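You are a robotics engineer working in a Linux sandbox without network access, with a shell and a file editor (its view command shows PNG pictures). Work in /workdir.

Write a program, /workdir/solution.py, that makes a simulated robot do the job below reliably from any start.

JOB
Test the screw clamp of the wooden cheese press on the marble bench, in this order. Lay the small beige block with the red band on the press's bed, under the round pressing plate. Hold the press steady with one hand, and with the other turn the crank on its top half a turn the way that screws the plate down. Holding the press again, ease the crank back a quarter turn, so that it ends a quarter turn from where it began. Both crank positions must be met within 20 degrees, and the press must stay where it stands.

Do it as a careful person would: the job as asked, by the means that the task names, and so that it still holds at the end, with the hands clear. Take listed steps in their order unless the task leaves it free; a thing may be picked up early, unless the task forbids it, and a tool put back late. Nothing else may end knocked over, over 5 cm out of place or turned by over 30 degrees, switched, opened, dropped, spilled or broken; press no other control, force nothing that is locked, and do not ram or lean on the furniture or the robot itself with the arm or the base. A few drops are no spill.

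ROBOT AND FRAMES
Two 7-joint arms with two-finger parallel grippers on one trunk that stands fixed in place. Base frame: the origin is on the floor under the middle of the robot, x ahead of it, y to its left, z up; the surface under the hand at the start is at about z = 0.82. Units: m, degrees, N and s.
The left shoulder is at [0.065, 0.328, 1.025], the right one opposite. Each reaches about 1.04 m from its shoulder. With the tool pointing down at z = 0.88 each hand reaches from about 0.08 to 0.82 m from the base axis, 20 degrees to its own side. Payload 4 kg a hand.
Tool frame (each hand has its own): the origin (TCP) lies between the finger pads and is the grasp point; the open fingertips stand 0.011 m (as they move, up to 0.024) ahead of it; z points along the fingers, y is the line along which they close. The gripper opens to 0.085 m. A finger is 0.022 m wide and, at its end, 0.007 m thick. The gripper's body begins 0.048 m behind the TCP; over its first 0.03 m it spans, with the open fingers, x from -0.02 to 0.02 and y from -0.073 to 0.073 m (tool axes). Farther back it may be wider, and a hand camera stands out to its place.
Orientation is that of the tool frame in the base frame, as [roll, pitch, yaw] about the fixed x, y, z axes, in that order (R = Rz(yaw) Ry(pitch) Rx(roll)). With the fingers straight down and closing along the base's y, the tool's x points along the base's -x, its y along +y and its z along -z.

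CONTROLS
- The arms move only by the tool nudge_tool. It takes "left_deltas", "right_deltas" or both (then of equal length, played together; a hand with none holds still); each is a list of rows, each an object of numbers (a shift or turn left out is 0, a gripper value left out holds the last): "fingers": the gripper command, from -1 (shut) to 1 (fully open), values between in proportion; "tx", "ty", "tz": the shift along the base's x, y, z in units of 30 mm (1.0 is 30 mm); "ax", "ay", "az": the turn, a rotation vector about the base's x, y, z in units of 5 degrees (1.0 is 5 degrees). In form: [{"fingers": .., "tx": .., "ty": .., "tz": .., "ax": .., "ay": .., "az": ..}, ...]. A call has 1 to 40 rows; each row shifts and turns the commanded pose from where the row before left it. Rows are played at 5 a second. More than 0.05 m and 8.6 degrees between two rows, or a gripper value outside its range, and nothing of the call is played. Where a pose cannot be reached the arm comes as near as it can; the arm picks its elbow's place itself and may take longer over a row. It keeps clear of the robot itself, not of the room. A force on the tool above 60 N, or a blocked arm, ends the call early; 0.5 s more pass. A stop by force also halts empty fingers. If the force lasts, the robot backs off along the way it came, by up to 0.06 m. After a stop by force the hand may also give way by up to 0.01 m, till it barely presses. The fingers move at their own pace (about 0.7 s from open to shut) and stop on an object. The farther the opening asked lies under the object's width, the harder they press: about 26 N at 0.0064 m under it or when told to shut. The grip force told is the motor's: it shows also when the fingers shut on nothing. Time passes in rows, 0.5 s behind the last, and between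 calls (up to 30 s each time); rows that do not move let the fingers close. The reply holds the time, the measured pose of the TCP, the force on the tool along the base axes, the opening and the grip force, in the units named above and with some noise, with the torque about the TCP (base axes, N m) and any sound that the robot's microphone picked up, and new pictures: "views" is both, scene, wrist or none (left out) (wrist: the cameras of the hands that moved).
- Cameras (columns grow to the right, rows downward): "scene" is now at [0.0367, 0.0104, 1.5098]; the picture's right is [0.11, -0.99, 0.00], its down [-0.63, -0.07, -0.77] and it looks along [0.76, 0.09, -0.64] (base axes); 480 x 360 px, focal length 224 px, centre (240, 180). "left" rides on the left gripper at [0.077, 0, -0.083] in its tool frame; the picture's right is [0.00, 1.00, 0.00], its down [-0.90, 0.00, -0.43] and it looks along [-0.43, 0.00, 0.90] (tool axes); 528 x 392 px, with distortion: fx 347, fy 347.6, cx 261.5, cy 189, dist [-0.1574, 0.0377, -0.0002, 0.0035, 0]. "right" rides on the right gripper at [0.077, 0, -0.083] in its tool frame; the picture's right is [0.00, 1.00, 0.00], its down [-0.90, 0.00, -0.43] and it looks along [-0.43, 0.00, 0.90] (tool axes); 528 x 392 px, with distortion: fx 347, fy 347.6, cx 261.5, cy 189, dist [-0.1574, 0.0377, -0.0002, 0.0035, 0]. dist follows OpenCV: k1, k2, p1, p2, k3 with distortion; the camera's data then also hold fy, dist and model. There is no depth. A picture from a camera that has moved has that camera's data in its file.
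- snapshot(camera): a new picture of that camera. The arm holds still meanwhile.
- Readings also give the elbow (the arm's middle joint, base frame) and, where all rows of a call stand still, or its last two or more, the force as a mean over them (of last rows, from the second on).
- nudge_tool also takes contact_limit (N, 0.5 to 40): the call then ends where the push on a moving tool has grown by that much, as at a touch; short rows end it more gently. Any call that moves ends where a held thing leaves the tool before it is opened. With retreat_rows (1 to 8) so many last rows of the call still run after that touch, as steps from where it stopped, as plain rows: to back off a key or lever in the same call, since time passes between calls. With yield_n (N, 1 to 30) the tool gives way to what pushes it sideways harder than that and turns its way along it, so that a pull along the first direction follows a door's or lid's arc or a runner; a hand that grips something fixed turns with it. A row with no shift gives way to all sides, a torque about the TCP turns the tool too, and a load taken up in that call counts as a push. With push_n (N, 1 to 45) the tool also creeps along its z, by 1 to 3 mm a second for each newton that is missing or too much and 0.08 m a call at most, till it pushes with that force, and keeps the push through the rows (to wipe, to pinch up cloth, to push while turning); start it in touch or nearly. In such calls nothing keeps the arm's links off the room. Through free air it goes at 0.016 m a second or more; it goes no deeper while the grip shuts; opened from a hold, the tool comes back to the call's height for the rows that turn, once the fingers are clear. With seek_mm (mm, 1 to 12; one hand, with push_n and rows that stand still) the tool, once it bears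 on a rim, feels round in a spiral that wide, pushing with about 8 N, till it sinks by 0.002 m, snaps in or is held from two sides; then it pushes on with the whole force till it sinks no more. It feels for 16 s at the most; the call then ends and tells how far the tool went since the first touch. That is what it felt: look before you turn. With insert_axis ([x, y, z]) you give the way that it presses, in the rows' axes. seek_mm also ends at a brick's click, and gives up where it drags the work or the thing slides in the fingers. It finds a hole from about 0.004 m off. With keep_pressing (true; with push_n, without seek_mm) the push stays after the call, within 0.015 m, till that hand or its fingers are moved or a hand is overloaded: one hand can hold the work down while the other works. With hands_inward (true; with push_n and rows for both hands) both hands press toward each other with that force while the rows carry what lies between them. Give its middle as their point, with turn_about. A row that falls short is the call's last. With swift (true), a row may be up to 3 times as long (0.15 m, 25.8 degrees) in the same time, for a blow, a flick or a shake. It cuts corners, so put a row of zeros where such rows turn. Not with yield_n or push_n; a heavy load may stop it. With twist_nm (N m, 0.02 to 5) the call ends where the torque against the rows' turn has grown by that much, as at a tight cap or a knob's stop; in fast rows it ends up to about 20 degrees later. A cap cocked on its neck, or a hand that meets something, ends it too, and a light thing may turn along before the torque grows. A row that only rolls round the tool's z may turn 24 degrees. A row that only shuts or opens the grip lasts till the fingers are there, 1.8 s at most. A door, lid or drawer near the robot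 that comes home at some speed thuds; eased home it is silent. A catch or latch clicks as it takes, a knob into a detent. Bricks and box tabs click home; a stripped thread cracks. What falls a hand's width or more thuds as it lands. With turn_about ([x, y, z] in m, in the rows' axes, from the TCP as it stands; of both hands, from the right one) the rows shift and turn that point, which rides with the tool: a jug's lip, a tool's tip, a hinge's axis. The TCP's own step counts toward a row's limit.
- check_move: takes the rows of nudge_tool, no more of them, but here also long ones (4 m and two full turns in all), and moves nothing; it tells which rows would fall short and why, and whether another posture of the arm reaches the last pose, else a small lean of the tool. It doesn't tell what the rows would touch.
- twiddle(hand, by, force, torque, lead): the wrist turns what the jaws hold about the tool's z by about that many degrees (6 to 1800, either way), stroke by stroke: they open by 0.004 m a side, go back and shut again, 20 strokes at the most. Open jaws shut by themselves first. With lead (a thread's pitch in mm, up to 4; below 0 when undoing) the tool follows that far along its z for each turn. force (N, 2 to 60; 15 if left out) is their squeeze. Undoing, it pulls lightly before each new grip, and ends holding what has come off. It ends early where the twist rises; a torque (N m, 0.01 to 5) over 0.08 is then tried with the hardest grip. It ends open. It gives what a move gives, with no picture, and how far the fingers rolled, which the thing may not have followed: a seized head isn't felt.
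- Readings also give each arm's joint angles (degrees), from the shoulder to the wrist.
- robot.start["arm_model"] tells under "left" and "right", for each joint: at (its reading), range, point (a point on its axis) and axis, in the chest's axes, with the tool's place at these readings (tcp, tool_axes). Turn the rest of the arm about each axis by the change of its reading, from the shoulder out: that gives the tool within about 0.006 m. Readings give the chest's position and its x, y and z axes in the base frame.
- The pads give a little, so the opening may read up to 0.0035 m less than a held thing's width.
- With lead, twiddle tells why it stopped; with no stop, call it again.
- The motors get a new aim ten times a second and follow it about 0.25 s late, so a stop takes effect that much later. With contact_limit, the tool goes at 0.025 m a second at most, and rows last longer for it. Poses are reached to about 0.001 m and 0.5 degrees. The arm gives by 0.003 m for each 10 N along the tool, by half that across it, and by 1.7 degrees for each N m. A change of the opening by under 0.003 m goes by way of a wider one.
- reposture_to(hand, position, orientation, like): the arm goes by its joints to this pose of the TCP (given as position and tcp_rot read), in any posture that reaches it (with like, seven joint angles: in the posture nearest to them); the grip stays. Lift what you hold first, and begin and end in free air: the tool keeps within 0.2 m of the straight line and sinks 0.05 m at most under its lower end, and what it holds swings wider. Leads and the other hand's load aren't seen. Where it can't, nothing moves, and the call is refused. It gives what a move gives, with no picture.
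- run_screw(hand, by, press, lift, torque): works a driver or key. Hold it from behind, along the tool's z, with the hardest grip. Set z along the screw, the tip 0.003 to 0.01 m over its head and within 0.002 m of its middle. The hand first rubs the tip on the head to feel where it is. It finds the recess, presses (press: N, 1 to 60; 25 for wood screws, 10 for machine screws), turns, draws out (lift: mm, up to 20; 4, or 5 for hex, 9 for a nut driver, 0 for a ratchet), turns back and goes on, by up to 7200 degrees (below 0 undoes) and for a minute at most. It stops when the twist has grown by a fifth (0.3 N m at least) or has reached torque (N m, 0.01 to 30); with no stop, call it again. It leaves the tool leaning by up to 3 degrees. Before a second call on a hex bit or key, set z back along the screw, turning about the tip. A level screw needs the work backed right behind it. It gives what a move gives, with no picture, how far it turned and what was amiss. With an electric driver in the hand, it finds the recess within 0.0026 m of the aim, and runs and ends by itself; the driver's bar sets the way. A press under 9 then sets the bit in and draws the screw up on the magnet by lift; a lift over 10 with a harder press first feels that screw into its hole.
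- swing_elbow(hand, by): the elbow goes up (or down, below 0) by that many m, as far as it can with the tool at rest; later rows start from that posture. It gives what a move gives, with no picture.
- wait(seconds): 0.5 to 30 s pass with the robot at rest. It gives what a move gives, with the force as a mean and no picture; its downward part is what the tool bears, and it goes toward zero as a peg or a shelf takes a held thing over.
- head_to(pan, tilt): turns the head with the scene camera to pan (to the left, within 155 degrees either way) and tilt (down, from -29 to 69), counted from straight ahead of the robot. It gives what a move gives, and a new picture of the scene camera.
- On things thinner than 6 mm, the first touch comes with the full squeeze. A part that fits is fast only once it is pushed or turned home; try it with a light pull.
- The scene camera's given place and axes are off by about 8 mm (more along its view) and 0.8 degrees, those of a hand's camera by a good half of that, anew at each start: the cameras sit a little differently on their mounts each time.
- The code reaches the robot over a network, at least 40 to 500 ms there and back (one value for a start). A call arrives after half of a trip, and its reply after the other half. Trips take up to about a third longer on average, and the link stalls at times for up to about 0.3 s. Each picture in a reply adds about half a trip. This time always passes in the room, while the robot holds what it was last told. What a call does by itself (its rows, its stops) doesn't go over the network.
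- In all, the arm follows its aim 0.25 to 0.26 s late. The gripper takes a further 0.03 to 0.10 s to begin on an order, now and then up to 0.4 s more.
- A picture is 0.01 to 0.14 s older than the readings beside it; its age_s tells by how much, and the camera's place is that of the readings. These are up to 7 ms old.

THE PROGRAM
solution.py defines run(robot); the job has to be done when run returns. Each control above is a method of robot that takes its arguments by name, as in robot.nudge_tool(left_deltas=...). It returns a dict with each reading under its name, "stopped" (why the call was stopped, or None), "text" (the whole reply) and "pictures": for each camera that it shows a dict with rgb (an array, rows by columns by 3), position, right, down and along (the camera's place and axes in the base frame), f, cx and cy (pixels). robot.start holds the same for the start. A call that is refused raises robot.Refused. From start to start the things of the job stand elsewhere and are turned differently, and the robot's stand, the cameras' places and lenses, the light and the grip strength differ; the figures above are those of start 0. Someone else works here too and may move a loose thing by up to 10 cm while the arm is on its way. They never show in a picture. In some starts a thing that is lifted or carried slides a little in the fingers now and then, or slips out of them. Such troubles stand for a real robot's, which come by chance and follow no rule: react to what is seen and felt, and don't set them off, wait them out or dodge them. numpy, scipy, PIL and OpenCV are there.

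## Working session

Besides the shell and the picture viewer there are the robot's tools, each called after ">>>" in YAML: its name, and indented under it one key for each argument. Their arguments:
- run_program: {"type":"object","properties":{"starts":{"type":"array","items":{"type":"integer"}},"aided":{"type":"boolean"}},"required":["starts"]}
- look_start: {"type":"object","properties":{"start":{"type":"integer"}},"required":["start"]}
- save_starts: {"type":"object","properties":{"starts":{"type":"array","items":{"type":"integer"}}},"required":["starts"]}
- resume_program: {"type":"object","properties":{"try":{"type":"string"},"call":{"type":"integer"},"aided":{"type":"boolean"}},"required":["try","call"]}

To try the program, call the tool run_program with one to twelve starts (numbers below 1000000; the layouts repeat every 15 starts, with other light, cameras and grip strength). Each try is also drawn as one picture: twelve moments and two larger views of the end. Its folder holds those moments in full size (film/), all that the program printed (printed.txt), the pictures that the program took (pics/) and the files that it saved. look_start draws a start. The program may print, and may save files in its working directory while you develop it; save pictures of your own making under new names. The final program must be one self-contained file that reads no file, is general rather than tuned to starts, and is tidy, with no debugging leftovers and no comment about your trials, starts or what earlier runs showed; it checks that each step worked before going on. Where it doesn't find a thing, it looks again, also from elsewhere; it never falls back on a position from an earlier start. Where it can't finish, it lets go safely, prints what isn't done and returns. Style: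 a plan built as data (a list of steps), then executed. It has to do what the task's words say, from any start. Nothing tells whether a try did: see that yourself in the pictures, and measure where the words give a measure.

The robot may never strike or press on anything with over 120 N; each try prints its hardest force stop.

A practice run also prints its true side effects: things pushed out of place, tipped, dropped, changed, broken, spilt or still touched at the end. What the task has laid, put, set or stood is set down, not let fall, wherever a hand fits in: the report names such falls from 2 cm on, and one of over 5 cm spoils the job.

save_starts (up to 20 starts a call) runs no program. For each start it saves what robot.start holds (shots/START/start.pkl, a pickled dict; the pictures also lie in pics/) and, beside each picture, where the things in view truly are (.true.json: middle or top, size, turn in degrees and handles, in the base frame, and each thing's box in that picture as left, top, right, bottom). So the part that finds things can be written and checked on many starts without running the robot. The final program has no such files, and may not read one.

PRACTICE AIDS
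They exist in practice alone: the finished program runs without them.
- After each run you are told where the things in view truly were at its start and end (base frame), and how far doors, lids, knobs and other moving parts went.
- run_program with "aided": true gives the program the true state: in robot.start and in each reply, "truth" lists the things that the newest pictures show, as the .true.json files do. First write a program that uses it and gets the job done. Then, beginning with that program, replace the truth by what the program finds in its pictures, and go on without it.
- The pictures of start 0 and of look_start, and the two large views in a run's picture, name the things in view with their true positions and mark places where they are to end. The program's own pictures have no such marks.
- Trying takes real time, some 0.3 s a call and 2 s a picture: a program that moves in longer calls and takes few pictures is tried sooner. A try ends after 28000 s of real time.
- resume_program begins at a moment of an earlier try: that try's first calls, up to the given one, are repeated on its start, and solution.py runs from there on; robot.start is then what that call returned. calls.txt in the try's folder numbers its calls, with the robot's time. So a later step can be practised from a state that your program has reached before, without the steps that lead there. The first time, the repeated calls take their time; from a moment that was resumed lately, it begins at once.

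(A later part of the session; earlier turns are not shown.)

>>> run_program:
  starts: [108,109,110,111,112,113,114]

```text
start 108: the program ran to its end; ended at 309 s after 121 calls; force stops 0; side effects: none; picture: runs/021_start108/film.png
truly, at the start (base frame, m): guava paste block middle [0.363, 0.1, 0.83], turned -50.0 degrees; cheese press bed top [0.67, 0.1, 0.935], turned -90.0 degrees; cheese press middle [0.652, 0.1, 0.985], turned -90.0 degrees; cheese press screw middle [0.67, 0.042, 1.185], turned to 0.0 degrees (shut 0.0, open 360.0); hooped curd middle [0.45, 0.35, 0.848], turned 90.0 degrees; cream jug middle [0.479, -0.218, 0.883], turned 150.0 degrees; hooped curd middle [0.45, 0.47, 0.848], turned 90.0 degrees; butter churn crank middle [0.63, -0.515, 1.03], turned to -0.0 degrees (shut 0.0, open 360.0); butter churn middle [0.637, -0.45, 0.95], turned -90.0 degrees; churn dasher middle [0.63, -0.45, 0.889], turned to -0.0 degrees (shut 0.0, open 360.0); cheese press spindle middle [0.67, 0.1, 1.086], slid to 0.0 (shut 0.0, open 0.048); sprung follower of the cheese press middle [0.67, 0.1, 1.028], slid to -0.0 (shut 0.0, open 0.02); whey cup middle [0.535, 0.084, 0.858], turned -90.0 degrees
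truly, at the end (base frame, m): guava paste block middle [0.67, 0.101, 0.945], turned -70.0 degrees; cheese press bed top [0.669, 0.101, 0.935], turned -90.0 degrees; cheese press middle [0.652, 0.101, 0.985], turned -90.0 degrees; cheese press screw middle [0.611, 0.102, 1.185], turned to 91.1 degrees (shut 0.0, open 360.0); butter churn crank middle [0.63, -0.515, 1.03], turned to -0.0 degrees (shut 0.0, open 360.0); hooped curd middle [0.45, 0.35, 0.848], turned 90.0 degrees; hooped curd middle [0.45, 0.47, 0.848], turned 90.0 degrees; cream jug middle [0.479, -0.218, 0.883], turned 150.0 degrees; butter churn middle [0.637, -0.45, 0.95], turned -90.0 degrees; first meat safe door middle [0.609, -0.275, 1.549], turned to 0.0 degrees (shut 0.0, open 100.0); churn dasher middle [0.63, -0.45, 0.889], turned to -0.0 degrees (shut 0.0, open 360.0); cheese press spindle middle [0.669, 0.101, 1.083], slid to 0.003 (shut 0.0, open 0.048); sprung follower of the cheese press middle [0.669, 0.101, 1.025], slid to -0.0 (shut 0.0, open 0.02)
truly, parts that move: cheese press screw turns from 0 (shut) to 360 (open) degrees: 0 at the start, 0 to 178.1 on the way, 91.1 at the end; butter churn crank turns from 0 (shut) to 360 (open) degrees: -0 at the start, -0 to -0 on the way, -0 at the end; churn dasher turns from 0 (shut) to 360 (open) degrees: -0 at the start, -0 to -0 on the way, -0 at the end; cheese press spindle slides from 0 (shut) to 48 (open) mm: 0 at the start, 0 to 5.9 on the way, 3 at the end; sprung follower of the cheese press slides from 0 (shut) to 20 (open) mm: -0 at the start, -0 to -0 on the way, -0 at the end; first meat safe door turns from 0 (shut) to 100 (open) degrees: 0 at the start, 0 to 0 on the way, 0 at the end; dishcloth drawer slides from 0 (shut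) to 331 (open) mm: 0 at the start, 0 to 0 on the way, 0 at the end; lantern crank turns from 0 (shut) to 360 (open) degrees: -0 at the start, -0 to -0 on the way, -0 at the end
Done: find the press.
Seen: the block lies 1 mm from the middle of the bed.
Done: lay the block under the plate.
Done: draw the hands back.
Done: hold the press.
Seen: the crank stands 177 degrees from where it began.
Done: turn the crank half a turn down.
Done: let go of the press.
Seen: the plate has sunk by 7 mm.
Done: see that the plate sank.
Done: hold the press again.
Seen: the crank stands 91 degrees from where it began.
Done: ease the crank back a quarter turn.
Done: let go of the press again.
Seen: the press stands up to 2 mm from where it stood.
Done: see that the press stands in its place.
Done: take the hands clear.

start 109: the program ran to its end; ended at 352 s after 129 calls; force stops 0; side effects: none; picture: runs/021_start109/film.png
truly, at the start (base frame, m): guava paste block middle [0.42, 0.126, 0.83], turned 73.0 degrees; cheese press bed top [0.67, 0.05, 0.935], turned -90.0 degrees; cheese press middle [0.652, 0.05, 0.985], turned -90.0 degrees; cheese press screw middle [0.67, -0.008, 1.185], turned to 0.0 degrees (shut 0.0, open 360.0); cream jug middle [0.479, -0.268, 0.883], turned 150.0 degrees; hooped curd middle [0.45, 0.3, 0.848], turned 90.0 degrees; hooped curd middle [0.45, 0.42, 0.848], turned 90.0 degrees; butter churn middle [0.637, -0.5, 0.95], turned -90.0 degrees; churn dasher middle [0.63, -0.5, 0.889], turned to -0.0 degrees (shut 0.0, open 360.0); cheese press spindle middle [0.67, 0.05, 1.086], slid to 0.0 (shut 0.0, open 0.048); sprung follower of the cheese press middle [0.67, 0.05, 1.028], slid to -0.0 (shut 0.0, open 0.02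); whey cup middle [0.535, 0.034, 0.858], turned -90.0 degrees
truly, at the end (base frame, m): guava paste block middle [0.668, 0.051, 0.945], turned 20.0 degrees; cheese press bed top [0.67, 0.05, 0.935], turned -90.0 degrees; cheese press middle [0.652, 0.05, 0.985], turned -90.0 degrees; cheese press screw middle [0.611, 0.051, 1.185], turned to 90.5 degrees (shut 0.0, open 360.0); butter churn crank middle [0.63, -0.565, 1.03], turned to -0.0 degrees (shut 0.0, open 360.0); cream jug middle [0.479, -0.268, 0.883], turned 150.0 degrees; hooped curd middle [0.45, 0.42, 0.848], turned 90.0 degrees; hooped curd middle [0.45, 0.3, 0.848], turned 90.0 degrees; first meat safe door middle [0.609, -0.325, 1.549], turned to 0.0 degrees (shut 0.0, open 100.0); butter churn middle [0.637, -0.5, 0.95], turned -90.0 degrees; churn dasher middle [0.63, -0.5, 0.889], turned to -0.0 degrees (shut 0.0, open 360.0)
truly, parts that move: cheese press screw turns from 0 (shut) to 360 (open) degrees: 0 at the start, 0 to 178.6 on the way, 90.5 at the end; churn dasher turns from 0 (shut) to 360 (open) degrees: -0 at the start, -0 to -0 on the way, -0 at the end; cheese press spindle slides from 0 (shut) to 48 (open) mm: 0 at the start, 0 to 6 on the way, 3 at the end; sprung follower of the cheese press slides from 0 (shut) to 20 (open) mm: -0 at the start, -0 to -0 on the way, -0 at the end; butter churn crank turns from 0 (shut) to 360 (open) degrees: -0 at the start, -0 to -0 on the way, -0 at the end; first meat safe door turns from 0 (shut) to 100 (open) degrees: 0 at the start, 0 to 0 on the way, 0 at the end; dishcloth drawer slides from 0 (shut) to 331 (open) mm: 0 at the start, 0 to 0 on the way, 0 at the end; lantern crank turns from 0 (shut) to 360 (open) degrees: -0 at the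 start, -0 to -0 on the way, -0 at the end
Done: find the press.
The block slipped out of the fingers.
Seen: the block lies 1 mm from the middle of the bed.
Done: lay the block under the plate.
Done: draw the hands back.
Done: hold the press.
Seen: the crank stands 178 degrees from where it began.
Done: turn the crank half a turn down.
Done: let go of the press.
Seen: the plate has sunk by 6 mm.
Done: see that the plate sank.
Done: hold the press again.
Seen: the crank stands 90 degrees from where it began.
Done: ease the crank back a quarter turn.
Done: let go of the press again.
Seen: the press stands up to 1 mm from where it stood.
Done: see that the press stands in its place.
Done: take the hands clear.

start 110: the program ran to its end; ended at 338 s after 130 calls; force stops 0; side effects: none; picture: runs/021_start110/film.png
truly, at the start (base frame, m): guava paste block middle [0.518, 0.11, 0.83], turned -134.0 degrees; cheese press bed top [0.77, 0.1, 0.935], turned -90.0 degrees; cheese press middle [0.752, 0.1, 0.985], turned -90.0 degrees; cheese press screw middle [0.77, 0.042, 1.185], turned to 0.0 degrees (shut 0.0, open 360.0); hooped curd middle [0.55, 0.35, 0.848], turned 90.0 degrees; cream jug middle [0.579, -0.218, 0.883], turned 150.0 degrees; hooped curd middle [0.55, 0.47, 0.848], turned 90.0 degrees; butter churn crank middle [0.73, -0.515, 1.03], turned to -0.0 degrees (shut 0.0, open 360.0); butter churn middle [0.737, -0.45, 0.95], turned -90.0 degrees; churn dasher middle [0.73, -0.45, 0.889], turned to -0.0 degrees (shut 0.0, open 360.0)
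truly, at the end (base frame, m): guava paste block middle [0.772, 0.099, 0.945], turned -160.0 degrees; cheese press bed top [0.77, 0.1, 0.935], turned -90.0 degrees; cheese press middle [0.752, 0.1, 0.985], turned -90.0 degrees; cheese press screw middle [0.712, 0.101, 1.185], turned to 90.7 degrees (shut 0.0, open 360.0); hooped curd middle [0.55, 0.35, 0.848], turned 90.0 degrees; hooped curd middle [0.55, 0.47, 0.848], turned 90.0 degrees; butter churn crank middle [0.73, -0.515, 1.03], turned to -0.0 degrees (shut 0.0, open 360.0); cream jug middle [0.579, -0.218, 0.883], turned 150.0 degrees
truly, parts that move: cheese press screw turns from 0 (shut) to 360 (open) degrees: 0 at the start, 0 to 180.4 on the way, 90.7 at the end; butter churn crank turns from 0 (shut) to 360 (open) degrees: -0 at the start, -0 to -0 on the way, -0 at the end; churn dasher turns from 0 (shut) to 360 (open) degrees: -0 at the start, -0 to -0 on the way, -0 at the end; sprung follower of the cheese press slides from 0 (shut) to 20 (open) mm: -0 at the start, -0 to -0 on the way, -0 at the end; cheese press spindle slides from 0 (shut) to 48 (open) mm: 0 at the start, 0 to 6 on the way, 3 at the end; dishcloth drawer slides from 0 (shut) to 331 (open) mm: 0 at the start, 0 to 0 on the way, 0 at the end; lantern crank turns from 0 (shut) to 360 (open) degrees: -0 at the start, -0 to -0 on the way, -0 at the end; first meat safe door turns from 0 (shut) to 100 (open) degrees: 0 at the start, 0 to 0 on the way, 0 at the end
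Done: find the press.
Seen: the block lies 2 mm from the middle of the bed.
Done: lay the block under the plate.
Done: draw the hands back.
Done: hold the press.
Seen: the crank stands 180 degrees from where it began.
Done: turn the crank half a turn down.
Done: let go of the press.
Seen: the plate has sunk by 6 mm.
Done: see that the plate sank.
Done: hold the press again.
Seen: the crank stands 90 degrees from where it began.
Done: ease the crank back a quarter turn.
Done: let go of the press again.
Seen: the press stands up to 2 mm from where it stood.
Done: see that the press stands in its place.
Done: take the hands clear.

start 111: the program ran to its end; ended at 292 s after 108 calls; force stops 0; side effects: none; picture: runs/021_start111/film.png
truly, at the start (base frame, m): guava paste block middle [0.437, 0.173, 0.83], turned -157.0 degrees; cheese press bed top [0.72, 0.1, 0.935], turned -90.0 degrees; cheese press middle [0.702, 0.1, 0.985], turned -90.0 degrees; cheese press screw middle [0.72, 0.042, 1.185], turned to 0.0 degrees (shut 0.0, open 360.0); hooped curd middle [0.5, 0.35, 0.848], turned 90.0 degrees; cream jug middle [0.529, -0.218, 0.883], turned 150.0 degrees; hooped curd middle [0.5, 0.47, 0.848], turned 90.0 degrees; butter churn crank middle [0.68, -0.515, 1.03], turned to -0.0 degrees (shut 0.0, open 360.0); butter churn middle [0.687, -0.45, 0.95], turned -90.0 degrees; churn dasher middle [0.68, -0.45, 0.889], turned to -0.0 degrees (shut 0.0, open 360.0); cheese press spindle middle [0.72, 0.1, 1.086], slid to 0.0 (shut 0.0, open 0.048); whey cup middle [0.585, 0.084, 0.858], turned -90.0 degrees; sprung follower of the cheese press middle [0.72, 0.1, 1.028], slid to -0.0 (shut 0.0, open 0.02)
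truly, at the end (base frame, m): guava paste block middle [0.722, 0.1, 0.945], turned -160.0 degrees; cheese press bed top [0.72, 0.101, 0.935], turned -90.0 degrees; cheese press middle [0.702, 0.101, 0.985], turned -90.0 degrees; cheese press screw middle [0.661, 0.1, 1.185], turned to 89.2 degrees (shut 0.0, open 360.0); butter churn crank middle [0.68, -0.515, 1.03], turned to -0.0 degrees (shut 0.0, open 360.0); hooped curd middle [0.5, 0.35, 0.848], turned 90.0 degrees; hooped curd middle [0.5, 0.47, 0.848], turned 90.0 degrees; cream jug middle [0.529, -0.218, 0.883], turned 150.0 degrees; butter churn middle [0.687, -0.45, 0.95], turned -90.0 degrees; first meat safe door middle [0.659, -0.275, 1.549], turned to 0.0 degrees (shut 0.0, open 100.0)
truly, parts that move: cheese press screw turns from 0 (shut) to 360 (open) degrees: 0 at the start, 0 to 179.4 on the way, 89.2 at the end; butter churn crank turns from 0 (shut) to 360 (open) degrees: -0 at the start, -0 to -0 on the way, -0 at the end; churn dasher turns from 0 (shut) to 360 (open) degrees: -0 at the start, -0 to -0 on the way, -0 at the end; cheese press spindle slides from 0 (shut) to 48 (open) mm: 0 at the start, 0 to 6 on the way, 3 at the end; sprung follower of the cheese press slides from 0 (shut) to 20 (open) mm: -0 at the start, -0 to -0 on the way, -0 at the end; first meat safe door turns from 0 (shut) to 100 (open) degrees: 0 at the start, 0 to 0 on the way, 0 at the end; dishcloth drawer slides from 0 (shut) to 331 (open) mm: 0 at the start, 0 to 0 on the way, 0 at the end; lantern crank turns from 0 (shut) to 360 (open) degrees: -0 at the start, -0 to -0 on the way, -0 at the end
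Done: find the press.
Seen: the block lies 2 mm from the middle of the bed.
Done: lay the block under the plate.
Done: draw the hands back.
Done: hold the press.
Seen: the crank stands 180 degrees from where it began.
Done: turn the crank half a turn down.
Done: let go of the press.
Seen: the plate has sunk by 6 mm.
Done: see that the plate sank.
Done: hold the press again.
Seen: the crank stands 89 degrees from where it began.
Done: ease the crank back a quarter turn.
Done: let go of the press again.
Seen: the press stands up to 1 mm from where it stood.
Done: see that the press stands in its place.
Done: take the hands clear.

start 112: the program ran to its end; ended at 332 s after 125 calls; force stops 0; side effects: none; picture: runs/021_start112/film.png
truly, at the start (base frame, m): guava paste block middle [0.708, -0.078, 0.83], turned -155.0 degrees; cheese press bed top [0.92, 0.1, 0.935], turned -90.0 degrees; cheese press middle [0.902, 0.1, 0.985], turned -90.0 degrees; cheese press screw middle [0.92, 0.042, 1.185], turned to 0.0 degrees (shut 0.0, open 360.0); hooped curd middle [0.7, 0.35, 0.848], turned 90.0 degrees
truly, at the end (base frame, m): guava paste block middle [0.921, 0.1, 0.945], turned -160.0 degrees; cheese press bed top [0.92, 0.1, 0.935], turned -90.0 degrees; cheese press middle [0.902, 0.1, 0.985], turned -90.0 degrees; cheese press screw middle [0.862, 0.101, 1.185], turned to 91.0 degrees (shut 0.0, open 360.0)
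truly, parts that move: cheese press screw turns from 0 (shut) to 360 (open) degrees: 0 at the start, 0 to 180.2 on the way, 91 at the end; sprung follower of the cheese press slides from 0 (shut) to 20 (open) mm: -0 at the start, -0 to -0 on the way, -0 at the end; cheese press spindle slides from 0 (shut) to 48 (open) mm: 0 at the start, 0 to 6 on the way, 3 at the end; churn dasher turns from 0 (shut) to 360 (open) degrees: -0 at the start, -0 to -0 on the way, -0 at the end; mould drawer slides from 0 (shut) to 331 (open) mm: 0 at the start, 0 to 0 on the way, 0 at the end; dishcloth drawer slides from 0 (shut) to 331 (open) mm: 0 at the start, 0 to 0 on the way, 0 at the end; lantern crank turns from 0 (shut) to 360 (open) degrees: -0 at the start, -0 to -0 on the way, -0 at the end; butter churn crank turns from 0 (shut) to 360 (open) degrees: -0 at the start, -0 to -0 on the way, -0 at the end
Done: find the press.
Seen: the block lies 1 mm from the middle of the bed.
Done: lay the block under the plate.
Done: draw the hands back.
Done: hold the press.
Seen: the crank stands 181 degrees from where it began.
Done: turn the crank half a turn down.
Done: let go of the press.
Seen: the plate has sunk by 6 mm.
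Done: see that the plate sank.
Done: hold the press again.
Seen: the crank stands 91 degrees from where it began.
Done: ease the crank back a quarter turn.
Done: let go of the press again.
Seen: the press stands up to 1 mm from where it stood.
Done: see that the press stands in its place.
Done: take the hands clear.

start 113: the program ran to its end; ended at 225 s after 81 calls; force stops 0; side effects: none; picture: runs/021_start113/film.png
truly, at the start (base frame, m): guava paste block middle [0.544, -0.022, 0.83], turned -102.0 degrees; cheese press bed top [0.77, 0.05, 0.935], turned -90.0 degrees; cheese press middle [0.752, 0.05, 0.985], turned -90.0 degrees; cheese press screw middle [0.77, -0.008, 1.185], turned to 0.0 degrees (shut 0.0, open 360.0); hooped curd middle [0.55, 0.3, 0.848], turned 90.0 degrees; cream jug middle [0.579, -0.268, 0.883], turned 150.0 degrees; hooped curd middle [0.55, 0.42, 0.848], turned 90.0 degrees; butter churn crank middle [0.73, -0.565, 1.03], turned to -0.0 degrees (shut 0.0, open 360.0)
truly, at the end (base frame, m): guava paste block middle [0.77, 0.049, 0.945], turned -111.0 degrees; cheese press bed top [0.77, 0.051, 0.935], turned -90.0 degrees; cheese press middle [0.752, 0.051, 0.985], turned -90.0 degrees; cheese press screw middle [0.767, 0.11, 1.185], turned to 177.5 degrees (shut 0.0, open 360.0); cheese press spindle middle [0.77, 0.051, 1.08], slid to 0.0059 (shut 0.0, open 0.048); sprung follower of the cheese press middle [0.77, 0.051, 1.022], slid to -0.0 (shut 0.0, open 0.02); cream jug middle [0.579, -0.268, 0.883], turned 150.0 degrees; whey cup middle [0.635, 0.034, 0.858], turned -90.0 degrees; butter churn middle [0.737, -0.5, 0.95], turned -90.0 degrees; churn dasher middle [0.73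, -0.5, 0.889], turned to -0.0 degrees (shut 0.0, open 360.0); hooped curd middle [0.55, 0.3, 0.848], turned 90.0 degrees; butter churn crank middle [0.73, -0.565, 1.03], turned to -0.0 degrees (shut 0.0, open 360.0)
truly, parts that move: cheese press screw turns from 0 (shut) to 360 (open) degrees: 0 at the start, 0 to 177.5 on the way, 177.5 at the end; butter churn crank turns from 0 (shut) to 360 (open) degrees: -0 at the start, -0 to -0 on the way, -0 at the end; sprung follower of the cheese press slides from 0 (shut) to 20 (open) mm: -0 at the start, -0 to -0 on the way, -0 at the end; cheese press spindle slides from 0 (shut) to 48 (open) mm: 0 at the start, 0 to 5.9 on the way, 5.9 at the end; dishcloth drawer slides from 0 (shut) to 331 (open) mm: 0 at the start, 0 to 0 on the way, 0 at the end; lantern crank turns from 0 (shut) to 360 (open) degrees: -0 at the start, -0 to -0 on the way, -0 at the end; churn dasher turns from 0 (shut) to 360 (open) degrees: -0 at the start, -0 to -0 on the way, -0 at the end; first meat safe door turns from 0 (shut) to 100 (open) degrees: 0 at the start, 0 to 0 on the way, 0 at the end
Done: find the press.
Seen: the block lies 2 mm from the middle of the bed.
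Done: lay the block under the plate.
Done: draw the hands back.
Done: hold the press.
Stopped: the left hand is caught. Not done: turn the crank half a turn down; let go of the press; see that the plate sank; hold the press again; ease the crank back a quarter turn; let go of the press again; see that the press stands in its place; take the hands clear.

start 114: the program ran to its end; ended at 282 s after 107 calls; force stops 0; side effects: none; picture: runs/021_start114/film.png
truly, at the start (base frame, m): guava paste block middle [0.358, 0.056, 0.83], turned 177.0 degrees; cheese press bed top [0.67, 0.15, 0.935], turned -90.0 degrees; cheese press middle [0.652, 0.15, 0.985], turned -90.0 degrees; cheese press screw middle [0.67, 0.092, 1.185], turned to 0.0 degrees (shut 0.0, open 360.0); hooped curd middle [0.45, 0.4, 0.848], turned 90.0 degrees; butter churn crank middle [0.63, -0.465, 1.03], turned to -0.0 degrees (shut 0.0, open 360.0); cream jug middle [0.479, -0.168, 0.883], turned 150.0 degrees; butter churn middle [0.637, -0.4, 0.95], turned -90.0 degrees; hooped curd middle [0.45, 0.52, 0.848], turned 90.0 degrees; cheese press spindle middle [0.67, 0.15, 1.086], slid to 0.0 (shut 0.0, open 0.048); churn dasher middle [0.63, -0.4, 0.889], turned to -0.0 degrees (shut 0.0, open 360.0); sprung follower of the cheese press middle [0.67, 0.15, 1.028], slid to -0.0 (shut 0.0, open 0.02); whey cup middle [0.535, 0.134, 0.858], turned -90.0 degrees
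truly, at the end (base frame, m): guava paste block middle [0.667, 0.152, 0.945], turned 109.0 degrees; cheese press bed top [0.669, 0.151, 0.935], turned -90.0 degrees; cheese press middle [0.652, 0.151, 0.985], turned -90.0 degrees; cheese press screw middle [0.611, 0.152, 1.185], turned to 90.5 degrees (shut 0.0, open 360.0); butter churn crank middle [0.63, -0.465, 1.03], turned to -0.0 degrees (shut 0.0, open 360.0); hooped curd middle [0.45, 0.4, 0.848], turned 90.0 degrees; cheese press spindle middle [0.669, 0.151, 1.083], slid to 0.003 (shut 0.0, open 0.048); butter churn middle [0.637, -0.4, 0.95], turned -90.0 degrees; hooped curd middle [0.45, 0.52, 0.848], turned 90.0 degrees; churn dasher middle [0.63, -0.4, 0.889], turned to -0.0 degrees (shut 0.0, open 360.0); cream jug middle [0.479, -0.168, 0.883], turned 150.0 degrees; sprung follower of the cheese press middle [0.669, 0.151, 1.025], slid to -0.0 (shut 0.0, open 0.02); first meat safe door middle [0.609, -0.225, 1.549], turned to 0.0 degrees (shut 0.0, open 100.0); second meat safe door middle [0.609, -0.575, 1.549], turned to 0.0 degrees (shut 0.0, open 100.0)
truly, parts that move: cheese press screw turns from 0 (shut) to 360 (open) degrees: 0 at the start, 0 to 179.4 on the way, 90.5 at the end; butter churn crank turns from 0 (shut) to 360 (open) degrees: -0 at the start, -0 to -0 on the way, -0 at the end; cheese press spindle slides from 0 (shut) to 48 (open) mm: 0 at the start, 0 to 6 on the way, 3 at the end; churn dasher turns from 0 (shut) to 360 (open) degrees: -0 at the start, -0 to -0 on the way, -0 at the end; sprung follower of the cheese press slides from 0 (shut) to 20 (open) mm: -0 at the start, -0 to -0 on the way, -0 at the end; first meat safe door turns from 0 (shut) to 100 (open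) degrees: 0 at the start, 0 to 0 on the way, 0 at the end; second meat safe door turns from 0 (shut) to 100 (open) degrees: 0 at the start, 0 to 0 on the way, 0 at the end; dishcloth drawer slides from 0 (shut) to 331 (open) mm: 0 at the start, 0 to 0 on the way, 0 at the end
Done: find the press.
Seen: the block lies 3 mm from the middle of the bed.
Done: lay the block under the plate.
Done: draw the hands back.
Done: hold the press.
Seen: the crank stands 179 degrees from where it began.
Done: turn the crank half a turn down.
Done: let go of the press.
Seen: the plate has sunk by 6 mm.
Done: see that the plate sank.
Done: hold the press again.
Seen: the crank stands 90 degrees from where it began.
Done: ease the crank back a quarter turn.
Done: let go of the press again.
Seen: the press stands up to 1 mm from where it stood.
Done: see that the press stands in its place.
Done: take the hands clear.
```

View /workdir/runs/021_start113/film.png

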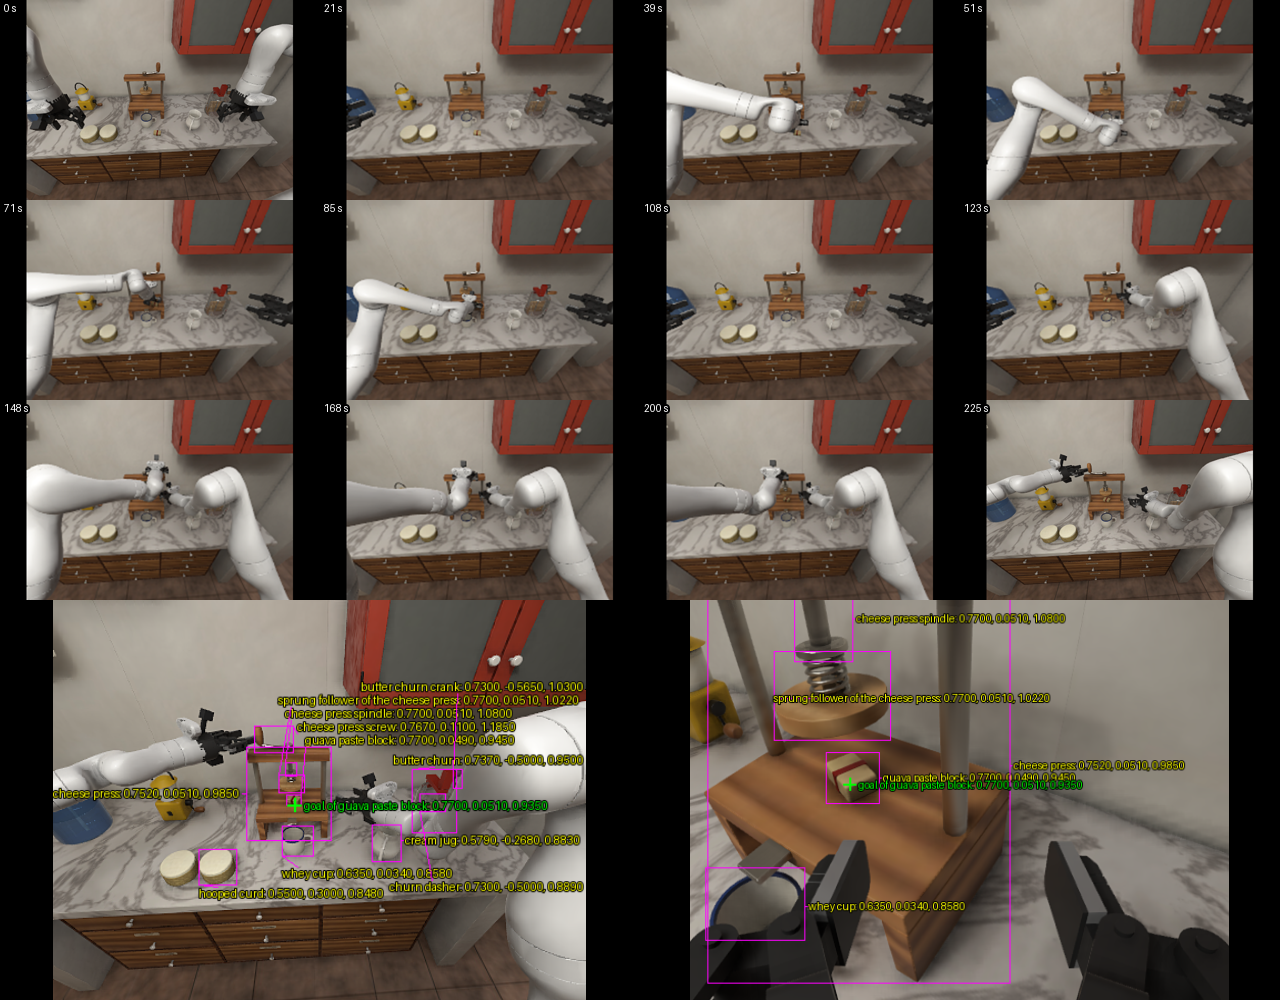

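```bash
cd /workdir && ls runs/021_start113 runs/021_start113/pics | head -80; tail -n 30 runs/021_start113/calls.txt | cut -c1-400
```

```text
runs/021_start113:
calls.txt
film
film.png
pics
printed.txt
solution.py

runs/021_start113/pics:
000_left.json
000_left.png
000_right.json
000_right.png
000_scene.json
000_scene.png
003_left.json
003_left.png
006_right.json
006_right.png
007_scene.json
007_scene.png
009_left.json
009_left.png
012_left.json
012_left.png
014_left.json
014_left.png
020_left.json
020_left.png
022_left.json
022_left.png
034_left.json
034_left.png
039_left.json
039_left.png
041_left.json
041_left.png
053_left.json
053_left.png
058_right.json
058_right.png
065_left.json
065_left.png
088_left.json
088_left.png
52 150.3 s nudge_tool
53 153.5 s nudge_tool
54 155.4 s nudge_tool
55 157.8 s nudge_tool
56 160.7 s nudge_tool
57 163.9 s nudge_tool
58 165.9 s nudge_tool
59 168.3 s nudge_tool
60 170.8 s nudge_tool
61 174.0 s nudge_tool
62 176.9 s nudge_tool
63 179.3 s nudge_tool
64 180.9 s nudge_tool
65 183.8 s nudge_tool
66 185.5 s nudge_tool
67 187.5 s nudge_tool
68 187.7 s snapshot
69 189.6 s nudge_tool
70 197.4 s nudge_tool
71 199.8 s nudge_tool
72 203.3 s nudge_tool
73 205.2 s nudge_tool
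74 207.6 s nudge_tool
75 210.2 s nudge_tool
76 213.5 s nudge_tool
77 215.4 s nudge_tool
78 218.3 s nudge_tool
79 219.8 s nudge_tool
80 222.7 s nudge_tool
81 224.6 s nudge_tool
```

```bash
cd /workdir && sed -n 1,420p solution.py
```

```text
"""Test the screw clamp of the cheese press.

The banded block is laid under the pressing plate. Then one hand holds a post of
the press while the other turns the crank, in short strokes, half a turn down
and, after a new hold, a quarter turn back. The steps are listed in PLAN at the
end of the file.

Lengths are in metres and angles in degrees, in the robot's base frame.
"""
import itertools
from typing import NamedTuple

import cv2
import numpy as np
from scipy.ndimage import map_coordinates
from scipy.optimize import least_squares, minimize
from scipy.spatial import cKDTree
from scipy.spatial.transform import Rotation

UP = np.array([0.0, 0.0, 1.0])
BENCH_Z = 0.82

# The press, measured (back, left, up) from the point of the bench under its screw.
BED_TOP, BED_DEPTH, BED_WIDTH = 0.115, 0.09, 0.13
POST_OFFSET, POST_DIAMETER, POST_GRIP_HEIGHT = 0.1165, 0.022, 0.19
CRANK_RADIUS, KNOB_DIAMETER, KNOB_GRIP_HEIGHT = 0.09, 0.029, 0.388
KNOB_PROFILE = ((0.0095, 0.357), (0.0142, 0.391), (0.0105, 0.411))
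PLATE_PROFILE = ((0.0455, 0.1995), (0.0455, 0.214))
LANDING = (-0.058, 0.062)  # free spot on the bed's front, beside the plate

# The block's length, width and height: lying flat, on its side and on its end.
BLOCK_RESTS = ((0.05, 0.032, 0.02), (0.05, 0.02, 0.032), (0.032, 0.02, 0.05))
BLOCK_ROUNDING = 0.003

# The hand, in its tool frame.
FULL_OPENING, FINGER_REACH, FINGER_HALF_WIDTH = 0.085, 0.024, 0.011
CAMERA_PLACE = np.array([0.077, 0.0, -0.083])
UNDER_PLATE_DIP = 30  # the hand fits between bed and plate at this dip

LONGEST_STROKE = 38
BLOCK_TOLERANCE = 0.012
PRESS_TOLERANCE = 0.01
CRANK_TOLERANCE = 8
TRIES = 4


class Unfinished(Exception):
    """A step could not be brought about."""


# ---------------------------------------------------------------- geometry

def heading_vector(angle):
    return np.array([np.cos(np.radians(angle)), np.sin(np.radians(angle)), 0.0])


def bearing(origin, target):
    return np.degrees(np.arctan2(target[1] - origin[1], target[0] - origin[0]))


def wrapped(angle, period=360):
    return (angle + period / 2) % period - period / 2


def level_axes(angle):
    return np.column_stack([heading_vector(angle), heading_vector(angle + 90), UP])


def grid(*ranges):
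    return np.stack(np.meshgrid(*ranges, indexing="ij"), -1).reshape(-1, len(ranges))


def lathed(centre, profile):
    """Vertices of an upright round solid with the given (radius, height) profile."""
    ring = np.array([heading_vector(a) for a in range(0, 360, 12)])
    return np.vstack([centre + radius * ring + height * UP for radius, height in profile])


class Pose(NamedTuple):
    point: np.ndarray
    axes: np.ndarray

    @staticmethod
    def aimed(point, azimuth, dip):
        """Fingers towards azimuth and dip below the level, closing level, camera on top."""
        ahead, (cos, sin, _) = heading_vector(azimuth), heading_vector(dip)
        x, z = sin * ahead + cos * UP, cos * ahead - sin * UP
        return Pose(np.asarray(point, float), np.column_stack([x, np.cross(z, x), z]))

    def shifted(self, shift):
        return Pose(self.point + shift, self.axes)

    def back(self, distance):
        return self.shifted(-distance * self.axes[:, 2])

    def up(self, distance):
        return self.shifted(distance * UP)

    def turn_to(self, other):
        return Rotation.from_matrix(other.axes @ self.axes.T).as_rotvec()


def subdivide(route, stride=0.02, turn=5):
    """The poses that follow route[0] along the route, in short even steps."""
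    poses = []
    for a, b in zip(route, route[1:]):
        shift, spin = b.point - a.point, a.turn_to(b)
        steps = 1 + int(max(np.linalg.norm(shift) / stride, np.degrees(np.linalg.norm(spin)) / turn))
        poses += [Pose(a.point + t * shift, Rotation.from_rotvec(t * spin).as_matrix() @ a.axes)
                  for t in np.arange(1, steps + 1) / steps]
    return poses


class Press(NamedTuple):
    x: float
    y: float
    heading: float  # from its front to its back
    crank: float = 0.0  # clockwise seen from above, from its right-hand side
    plate_drop: float = 0.0

    def place(self, local):
        return np.asarray(local) @ level_axes(self.heading).T + [self.x, self.y, BENCH_Z]

    def local(self, point):
        return (np.asarray(point) - [self.x, self.y, BENCH_Z]) @ level_axes(self.heading)

    def knob_offset(self):
        return CRANK_RADIUS * heading_vector(-90 - self.crank)

    def post(self, side):
        return self.place([0, POST_OFFSET * side, POST_GRIP_HEIGHT])

    def is_over_bed(self, point):
        back, left, _ = self.local(point)
        return abs(back) < BED_DEPTH and abs(left) < BED_WIDTH

    def wooden_parts(self):
        """Vertices of bed, legs, beam, plate and, last, the crank's knob."""
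        depth = (-0.0895, 0.0895)
        parts = [grid(depth, (-0.1293, 0.1293), (0.0905, 0.114)),
                 grid(depth, (0.106, 0.1293), (0, 0.0905)),
                 grid(depth, (-0.106, -0.1293), (0, 0.0905)),
                 grid((-0.0243, 0.0243), (-0.1343, 0.1343), (0.3005, 0.329)),
                 lathed(-self.plate_drop * UP, PLATE_PROFILE),
                 lathed(self.knob_offset(), KNOB_PROFILE)]
        return [self.place(part) for part in parts]

    def cloud(self):
        """Points on all of the press, for keeping clear of it."""
        def span(low, high):
            return np.linspace(low, high, 2 + int((high - low) / 0.012))

        def rod(centre, radius, low, high):
            return lathed(np.array(centre), [(radius, z) for z in span(low, high)])

        depth = span(-BED_DEPTH, BED_DEPTH)
        return self.place(np.vstack([
            grid(depth, span(-BED_WIDTH, BED_WIDTH), (0.09, BED_TOP)),
            grid(depth, (-BED_WIDTH, -0.105, 0.105, BED_WIDTH), span(0, 0.09)),
            grid(span(-0.125, -BED_DEPTH), span(-0.016, 0.016), (0.1,)),
            grid(span(-0.025, 0.025), span(-0.135, 0.135), span(0.3, 0.33)),
            rod((0, POST_OFFSET, 0), POST_DIAMETER / 2, BED_TOP, 0.3),
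            rod((0, -POST_OFFSET, 0), POST_DIAMETER / 2, BED_TOP, 0.3),
            rod((0, 0, -self.plate_drop), 0.046, 0.199, 0.215),
            rod((0, 0, 0), 0.02, 0.2, 0.35),
            rod(self.knob_offset(), KNOB_DIAMETER / 2, 0.35, 0.412)]))

    def outskirts(self):
        """Points that bound the work room: under the wall cupboard, and over tall things along the bench."""
        depth = np.arange(-0.08, 0.2, 0.03)
        return self.place(np.vstack([
            grid(depth, np.arange(-0.19, -0.9, -0.03), np.arange(0.48, 0.8, 0.04)),
            *(grid(depth - 0.04, side * np.arange(0.44, 0.8, 0.03), (0.2, 0.27)) for side in (1, -1))]))

    def cup_room(self):
        """Points round the room under the spout, which is left to the cup that catches the whey."""
        return self.place(lathed(np.array([-0.135, 0, 0]), [(0.04, z) for z in np.linspace(0, 0.075, 8)]))


class Block(NamedTuple):
    foot: np.ndarray  # the middle of its underside
    yaw: float = 0.0
    size: tuple = BLOCK_RESTS[0]

    @property
    def lies_flat(self):
        return self.size == BLOCK_RESTS[0]

    @property
    def on_bed(self):
        return self.foot[2] > BENCH_Z + BED_TOP / 2

    def is_near(self, foot):
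        return np.linalg.norm(self.foot - foot) < 0.05

    def corners(self, inset=0.0):
        half = np.array(self.size) / 2
        box = grid(*[(inset - h, h - inset) for h in half])
        return box @ level_axes(self.yaw).T + self.foot + half[2] * UP


# -------------------------------------------------------------- perception

def grey_tint(rgb):
    """The colour that a camera gives to the grey wall and bench."""
    pixels = rgb.reshape(-1, 3).astype(float)
    low, high = pixels.min(1), pixels.max(1)
    grey = pixels[(high < 1.45 * low) & (low > 50) & (high < 250)]
    tint = np.median(grey if len(grey) else pixels + 1, axis=0)
    return tint / tint.mean()


class View:
    """An undistorted, white-balanced picture with its camera."""

    def __init__(self, picture, tint, mount_error=(0, 0, 0)):
        self.axes = np.column_stack([picture["right"], picture["down"], picture["along"]])
        self.origin = np.asarray(picture["position"]) + self.axes @ mount_error
        self.focal = np.array([picture["f"], picture.get("fy", picture["f"])])
        self.centre = np.array([picture["cx"], picture["cy"]]) - 0.5
        rgb = np.asarray(picture["rgb"], np.float32)
        if "dist" in picture:
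            lens = np.diag([*self.focal, 1.0])
            lens[:2, 2] = self.centre
            rgb = cv2.undistort(rgb, lens, np.asarray(picture["dist"], float))
        red, green, blue = cv2.split(cv2.GaussianBlur(rgb, (0, 0), 0.6) / tint.astype(np.float32) + 2)
        self.light = (red + green + blue) / 3
        self.brown = red - blue
        reddish, yellowish = np.log(red / green), np.log(green / blue)
        self.saturation = reddish + yellowish
        self.wood = (reddish > 0.15) & (yellowish > 0.24) & (reddish - yellowish < 0.2)
        self.beige = (yellowish > 0.16) & (reddish < 0.16) & (yellowish - reddish > 0.08) & (green > 35)
        self.red = (reddish > 0.22) & (reddish - yellowish > 0.12) & (red > 30)

    def pixels_of(self, seen):
        """Pixels of points that are given in the camera's own frame."""
        return self.centre + self.focal * seen[..., :2] / np.maximum(seen[..., 2:], 1e-3)

    def seen(self, points):
        return (points - self.origin) @ self.axes

    def project(self, points):
        return self.pixels_of(self.seen(points))

    def on_level(self, pixel, height):
        """Where the pixel's ray meets the level at that height, or None."""
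        ray = self.axes @ [*((pixel - self.centre) / self.focal), 1]
        distance = (height - self.origin[2]) / ray[2] if ray[2] else -1
        return self.origin + distance * ray if distance > 0 else None


def sample(image, pixels, outside=np.nan):
    return map_coordinates(np.asarray(image, np.float32), [pixels[..., 1], pixels[..., 0]],
                           order=1, cval=outside)


def mount_error_from_fingers(view, tool, opening):
    """How far a hand camera sits from its stated place, from the outline of its dark pads."""
    run = np.linspace(0, 1, 8)[:, None]
    tip = [0.007, 1, 0.011] + run * [-0.014, 0, 0]
    underside = [-0.011, 1, 0.005] + run * [0, 0, -0.022]
    edges, outward = [], []
    for side, edge in itertools.product((1, -1), (tip, underside)):
        edges.append(view.seen(tool.point + (edge * [1, side * opening / 2, 1]) @ tool.axes.T))
        across = np.diff(view.pixels_of(edges[-1][[0, -1]]), axis=0)[0, ::-1] * [1, -1]
        outward += [across / np.linalg.norm(across) * -side * np.sign(across[0])] * len(edge)
    edges, outward = np.vstack(edges), np.array(outward)

    def contrast(errors, gap):
        pixels = view.pixels_of(edges - errors[..., None, :])
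        bright, dark = (sample(view.light, pixels + way * gap * outward) for way in (1, -1))
        return np.nan_to_num(np.tanh(3 * (bright - dark) / (bright + dark))).mean(-1)

    sideways = np.arange(-0.013, 0.0131, 0.001)
    errors = grid(sideways, sideways, 2 * sideways)
    rough = errors[contrast(errors, 3).argmax()]
    best = minimize(lambda error: -contrast(error, 1), rough, method="Nelder-Mead",
                    options={"initial_simplex": rough + 0.0006 * np.eye(4, 3), "xatol": 2e-5})
    return best.x if -best.fun > 0.2 else None


def spot_press(view):
    """The press's rough pose: where wood and gaps in the picture match its shape."""
    across = np.linspace(-0.115, 0.115, 7)
    wood = [grid((-0.024,), across, (0.315,)),
            grid((-0.09, -0.05, 0.0), across * 0.85, (0.11,)),
            grid((-0.09,), (-0.118, 0.118), (0.02, 0.045, 0.07))]
    gaps = [grid((0,), (-0.17, 0.17), (0.315, 0.26)),
            grid((0.03,), across[3:], (0.36,)),
            grid((0,), (-0.08, 0.08), (0.255, 0.235)),
            grid((-0.09, -0.04), (-0.165, 0.165), (0.11,)),
            grid((-0.115,), across, (0,))]
    mask = cv2.GaussianBlur(view.wood.astype(np.float32), (0, 0), 1.5)
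    places = grid(np.arange(0.4, 1.2, 0.01), np.arange(-0.7, 0.7, 0.01), (BENCH_Z,))
    places = places[sample(mask, view.project(places + 0.315 * UP), 0) > 0.3]
    best_score, best = 0.45, None
    for heading in range(-60, 61, 10) if len(places) else ():
        def shares(groups, unseen):
            return np.array([sample(mask, view.project(places[:, None] + g @ level_axes(heading).T),
                                    unseen).mean(1) for g in groups])
        scores = shares(wood, 0).mean(0) - 1.5 * shares(gaps, 0.3).mean(0)
        if scores.max() > best_score:
            best_score, best = scores.max(), Press(*places[scores.argmax(), :2], heading)
    return best and (fit_press(view, best, (7, 4, 3))[0] or best)


def spot_crank(view, press, angles):
    """The crank angle at which the knob covers most wood that the press's body doesn't explain."""
    def painted(parts):
        image = np.zeros(view.wood.shape, np.uint8)
        for part in parts:
            cv2.fillConvexPoly(image, cv2.convexHull(view.project(part).round().astype(np.int32)), 1)
        return image

    body = cv2.dilate(painted(press.wooden_parts()[:-1]), np.ones((3, 3)))
    evidence = np.where(view.wood, 1.0 - body, -1.0)
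    scores = [(evidence * painted(press._replace(crank=a).wooden_parts()[-1:])).sum() for a in angles]
    return float(angles[np.argmax(scores)]) if max(scores) > 0 else None


def outline_matches(view, parts, reach):
    """Pairs the outline of convex parts with edges from wood to grey, up to reach pixels away.

    Gives the weights of the vertices for each outline point, its normal, the edge's
    pixel and the index of its part.
    """
    pixels = view.project(np.vstack(parts))
    weights, normals, owners, first = [], [], [], 0
    for index, part in enumerate(parts):
        hull = first + cv2.convexHull(pixels[first:first + len(part)].astype(np.float32),
                                      returnPoints=False).ravel()
        first += len(part)
        for a, b in zip(hull, np.roll(hull, -1)):
            edge = pixels[b] - pixels[a]
            length = np.linalg.norm(edge)
            count = min(int(length / 4) + 1, 150)
            for t in (np.arange(count) + 0.5) / count:
                weights.append(np.bincount([a, b], [1 - t, t], len(pixels)))
                normals.append(np.array([edge[1], -edge[0]]) / max(length, 1e-9))
                owners.append(index)
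    weights, normals, owners = np.array(weights), np.array(normals), np.array(owners)
    offsets = np.arange(-reach - 2, reach + 2.1, 0.5)
    lines = (weights @ pixels)[:, None] + offsets[:, None] * normals[:, None]
    saturation, brown = sample(view.saturation, lines), sample(view.brown, lines)
    fall = np.nan_to_num(brown[:, :-2] - brown[:, 2:])
    fall[:, :2] = fall[:, -2:] = 0
    peak = fall.argmax(1)
    rows = np.arange(len(peak))
    is_edge = ((saturation[rows, np.maximum(peak - 3, 0)] > 0.4)
               & (saturation[rows, np.minimum(peak + 5, len(offsets) - 1)] < 0.3))
    near = np.maximum(fall, 1e-6) * (abs(np.arange(fall.shape[1]) - peak[:, None]) <= 3)
    edges = weights @ pixels + ((near @ offsets[1:-1]) / near.sum(1))[:, None] * normals
    return weights[is_edge], normals[is_edge], edges[is_edge], owners[is_edge]


def fit_press(view, guess, reaches=(14, 8, 4, 3)):
    """Fits the press's outline to the picture. Gives the pose, or None, and whether the knob was seen.

    The camera may also tilt a little about the fingers, on which it was aligned.
    """
    spread = np.array([0.02, 0.02, 5, 15, 0.005, 0.008, 0.008, 0.008])
    pivot = np.array([0, 0, 0.11])
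    start, change = np.array([*guess, 0, 0, 0]), np.zeros(8)

    def vertex_pixels(change):
        values = start + change * spread
        seen = view.seen(np.vstack(Press(*values[:5]).wooden_parts()))
        return view.pixels_of(Rotation.from_rotvec(values[5:]).apply(seen - pivot) + pivot)

    for reach in reaches:
        press = Press(*(start + change * spread)[:5])
        weights, normals, edges, owners = outline_matches(view, press.wooden_parts(), reach)
        if len(edges) < 30:
            return None, False
        fit = least_squares(lambda c: np.r_[((weights @ vertex_pixels(c) - edges) * normals).sum(1), c],
                            change, loss="soft_l1" if reach > 8 else "cauchy", f_scale=0.3 * reach)
        change = fit.x
    agree = abs(fit.fun[:len(edges)]) < 1.2
    if agree.sum() < 30 or agree.mean() < 0.6:
        return None, False
    on_knob = owners == len(press.wooden_parts()) - 1
    return Press(*(start + change * spread)[:5]), (agree & on_knob).sum() >= 8


def place_of(view, pixel, press):
    """Where a thing of the block's height stands that is seen at this pixel, or None if off the bench."""
    for level in (BENCH_Z + BED_TOP, BENCH_Z):
        point = view.on_level(pixel, level + 0.015)
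        if point is None:
            return None
        if press.is_over_bed(point):
            break
    return point - 0.015 * UP if 0.2 < point[0] < press.x + 0.15 and abs(point[1]) < 0.9 else None


def spot_blocks(view, press):
    """Rough places of beige things of the block's size with a darker stripe, the likeliest first."""
    closed = cv2.morphologyEx(view.beige.astype(np.uint8), cv2.MORPH_CLOSE, np.ones((7, 7)))
    count, labels, stats, middles = cv2.connectedComponentsWithStats(closed)
    leads = []
    for label in range(1, count):
        foot = place_of(view, middles[label], press)
        if foot is not None:
            area = stats[label, cv2.CC_STAT_AREA] * (view.seen(foot)[2] / view.focal[0]) ** 2
            striped = (view.wood | view.red)[labels == label].mean()
            if 0.0006 < area < 0.004 and 0.04 < striped < 0.5:
                leads.append((abs(np.log(area / 0.002)) + abs(np.log(striped / 0.2)), foot))
    return [foot for _, foot in sorted(leads, key=lambda lead: lead[0])]


def fit_block(view, outline, foot, sizes):
    """The block near foot whose silhouette matches the outline best, and the misfit in metres."""
    directions = np.array([heading_vector(a)[:2] for a in range(0, 360, 15)]).T
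    extents = (outline @ directions).max(0) + 0.3
    scale = view.focal[0] / view.seen(foot)[2]

    def misfit(values, size):
        block = Block(foot + [values[0], values[1], 0], values[2], size)
        model = (view.project(block.corners(BLOCK_ROUNDING)) @ directions).max(0)
        return (model - extents) / scale + BLOCK_ROUNDING
```

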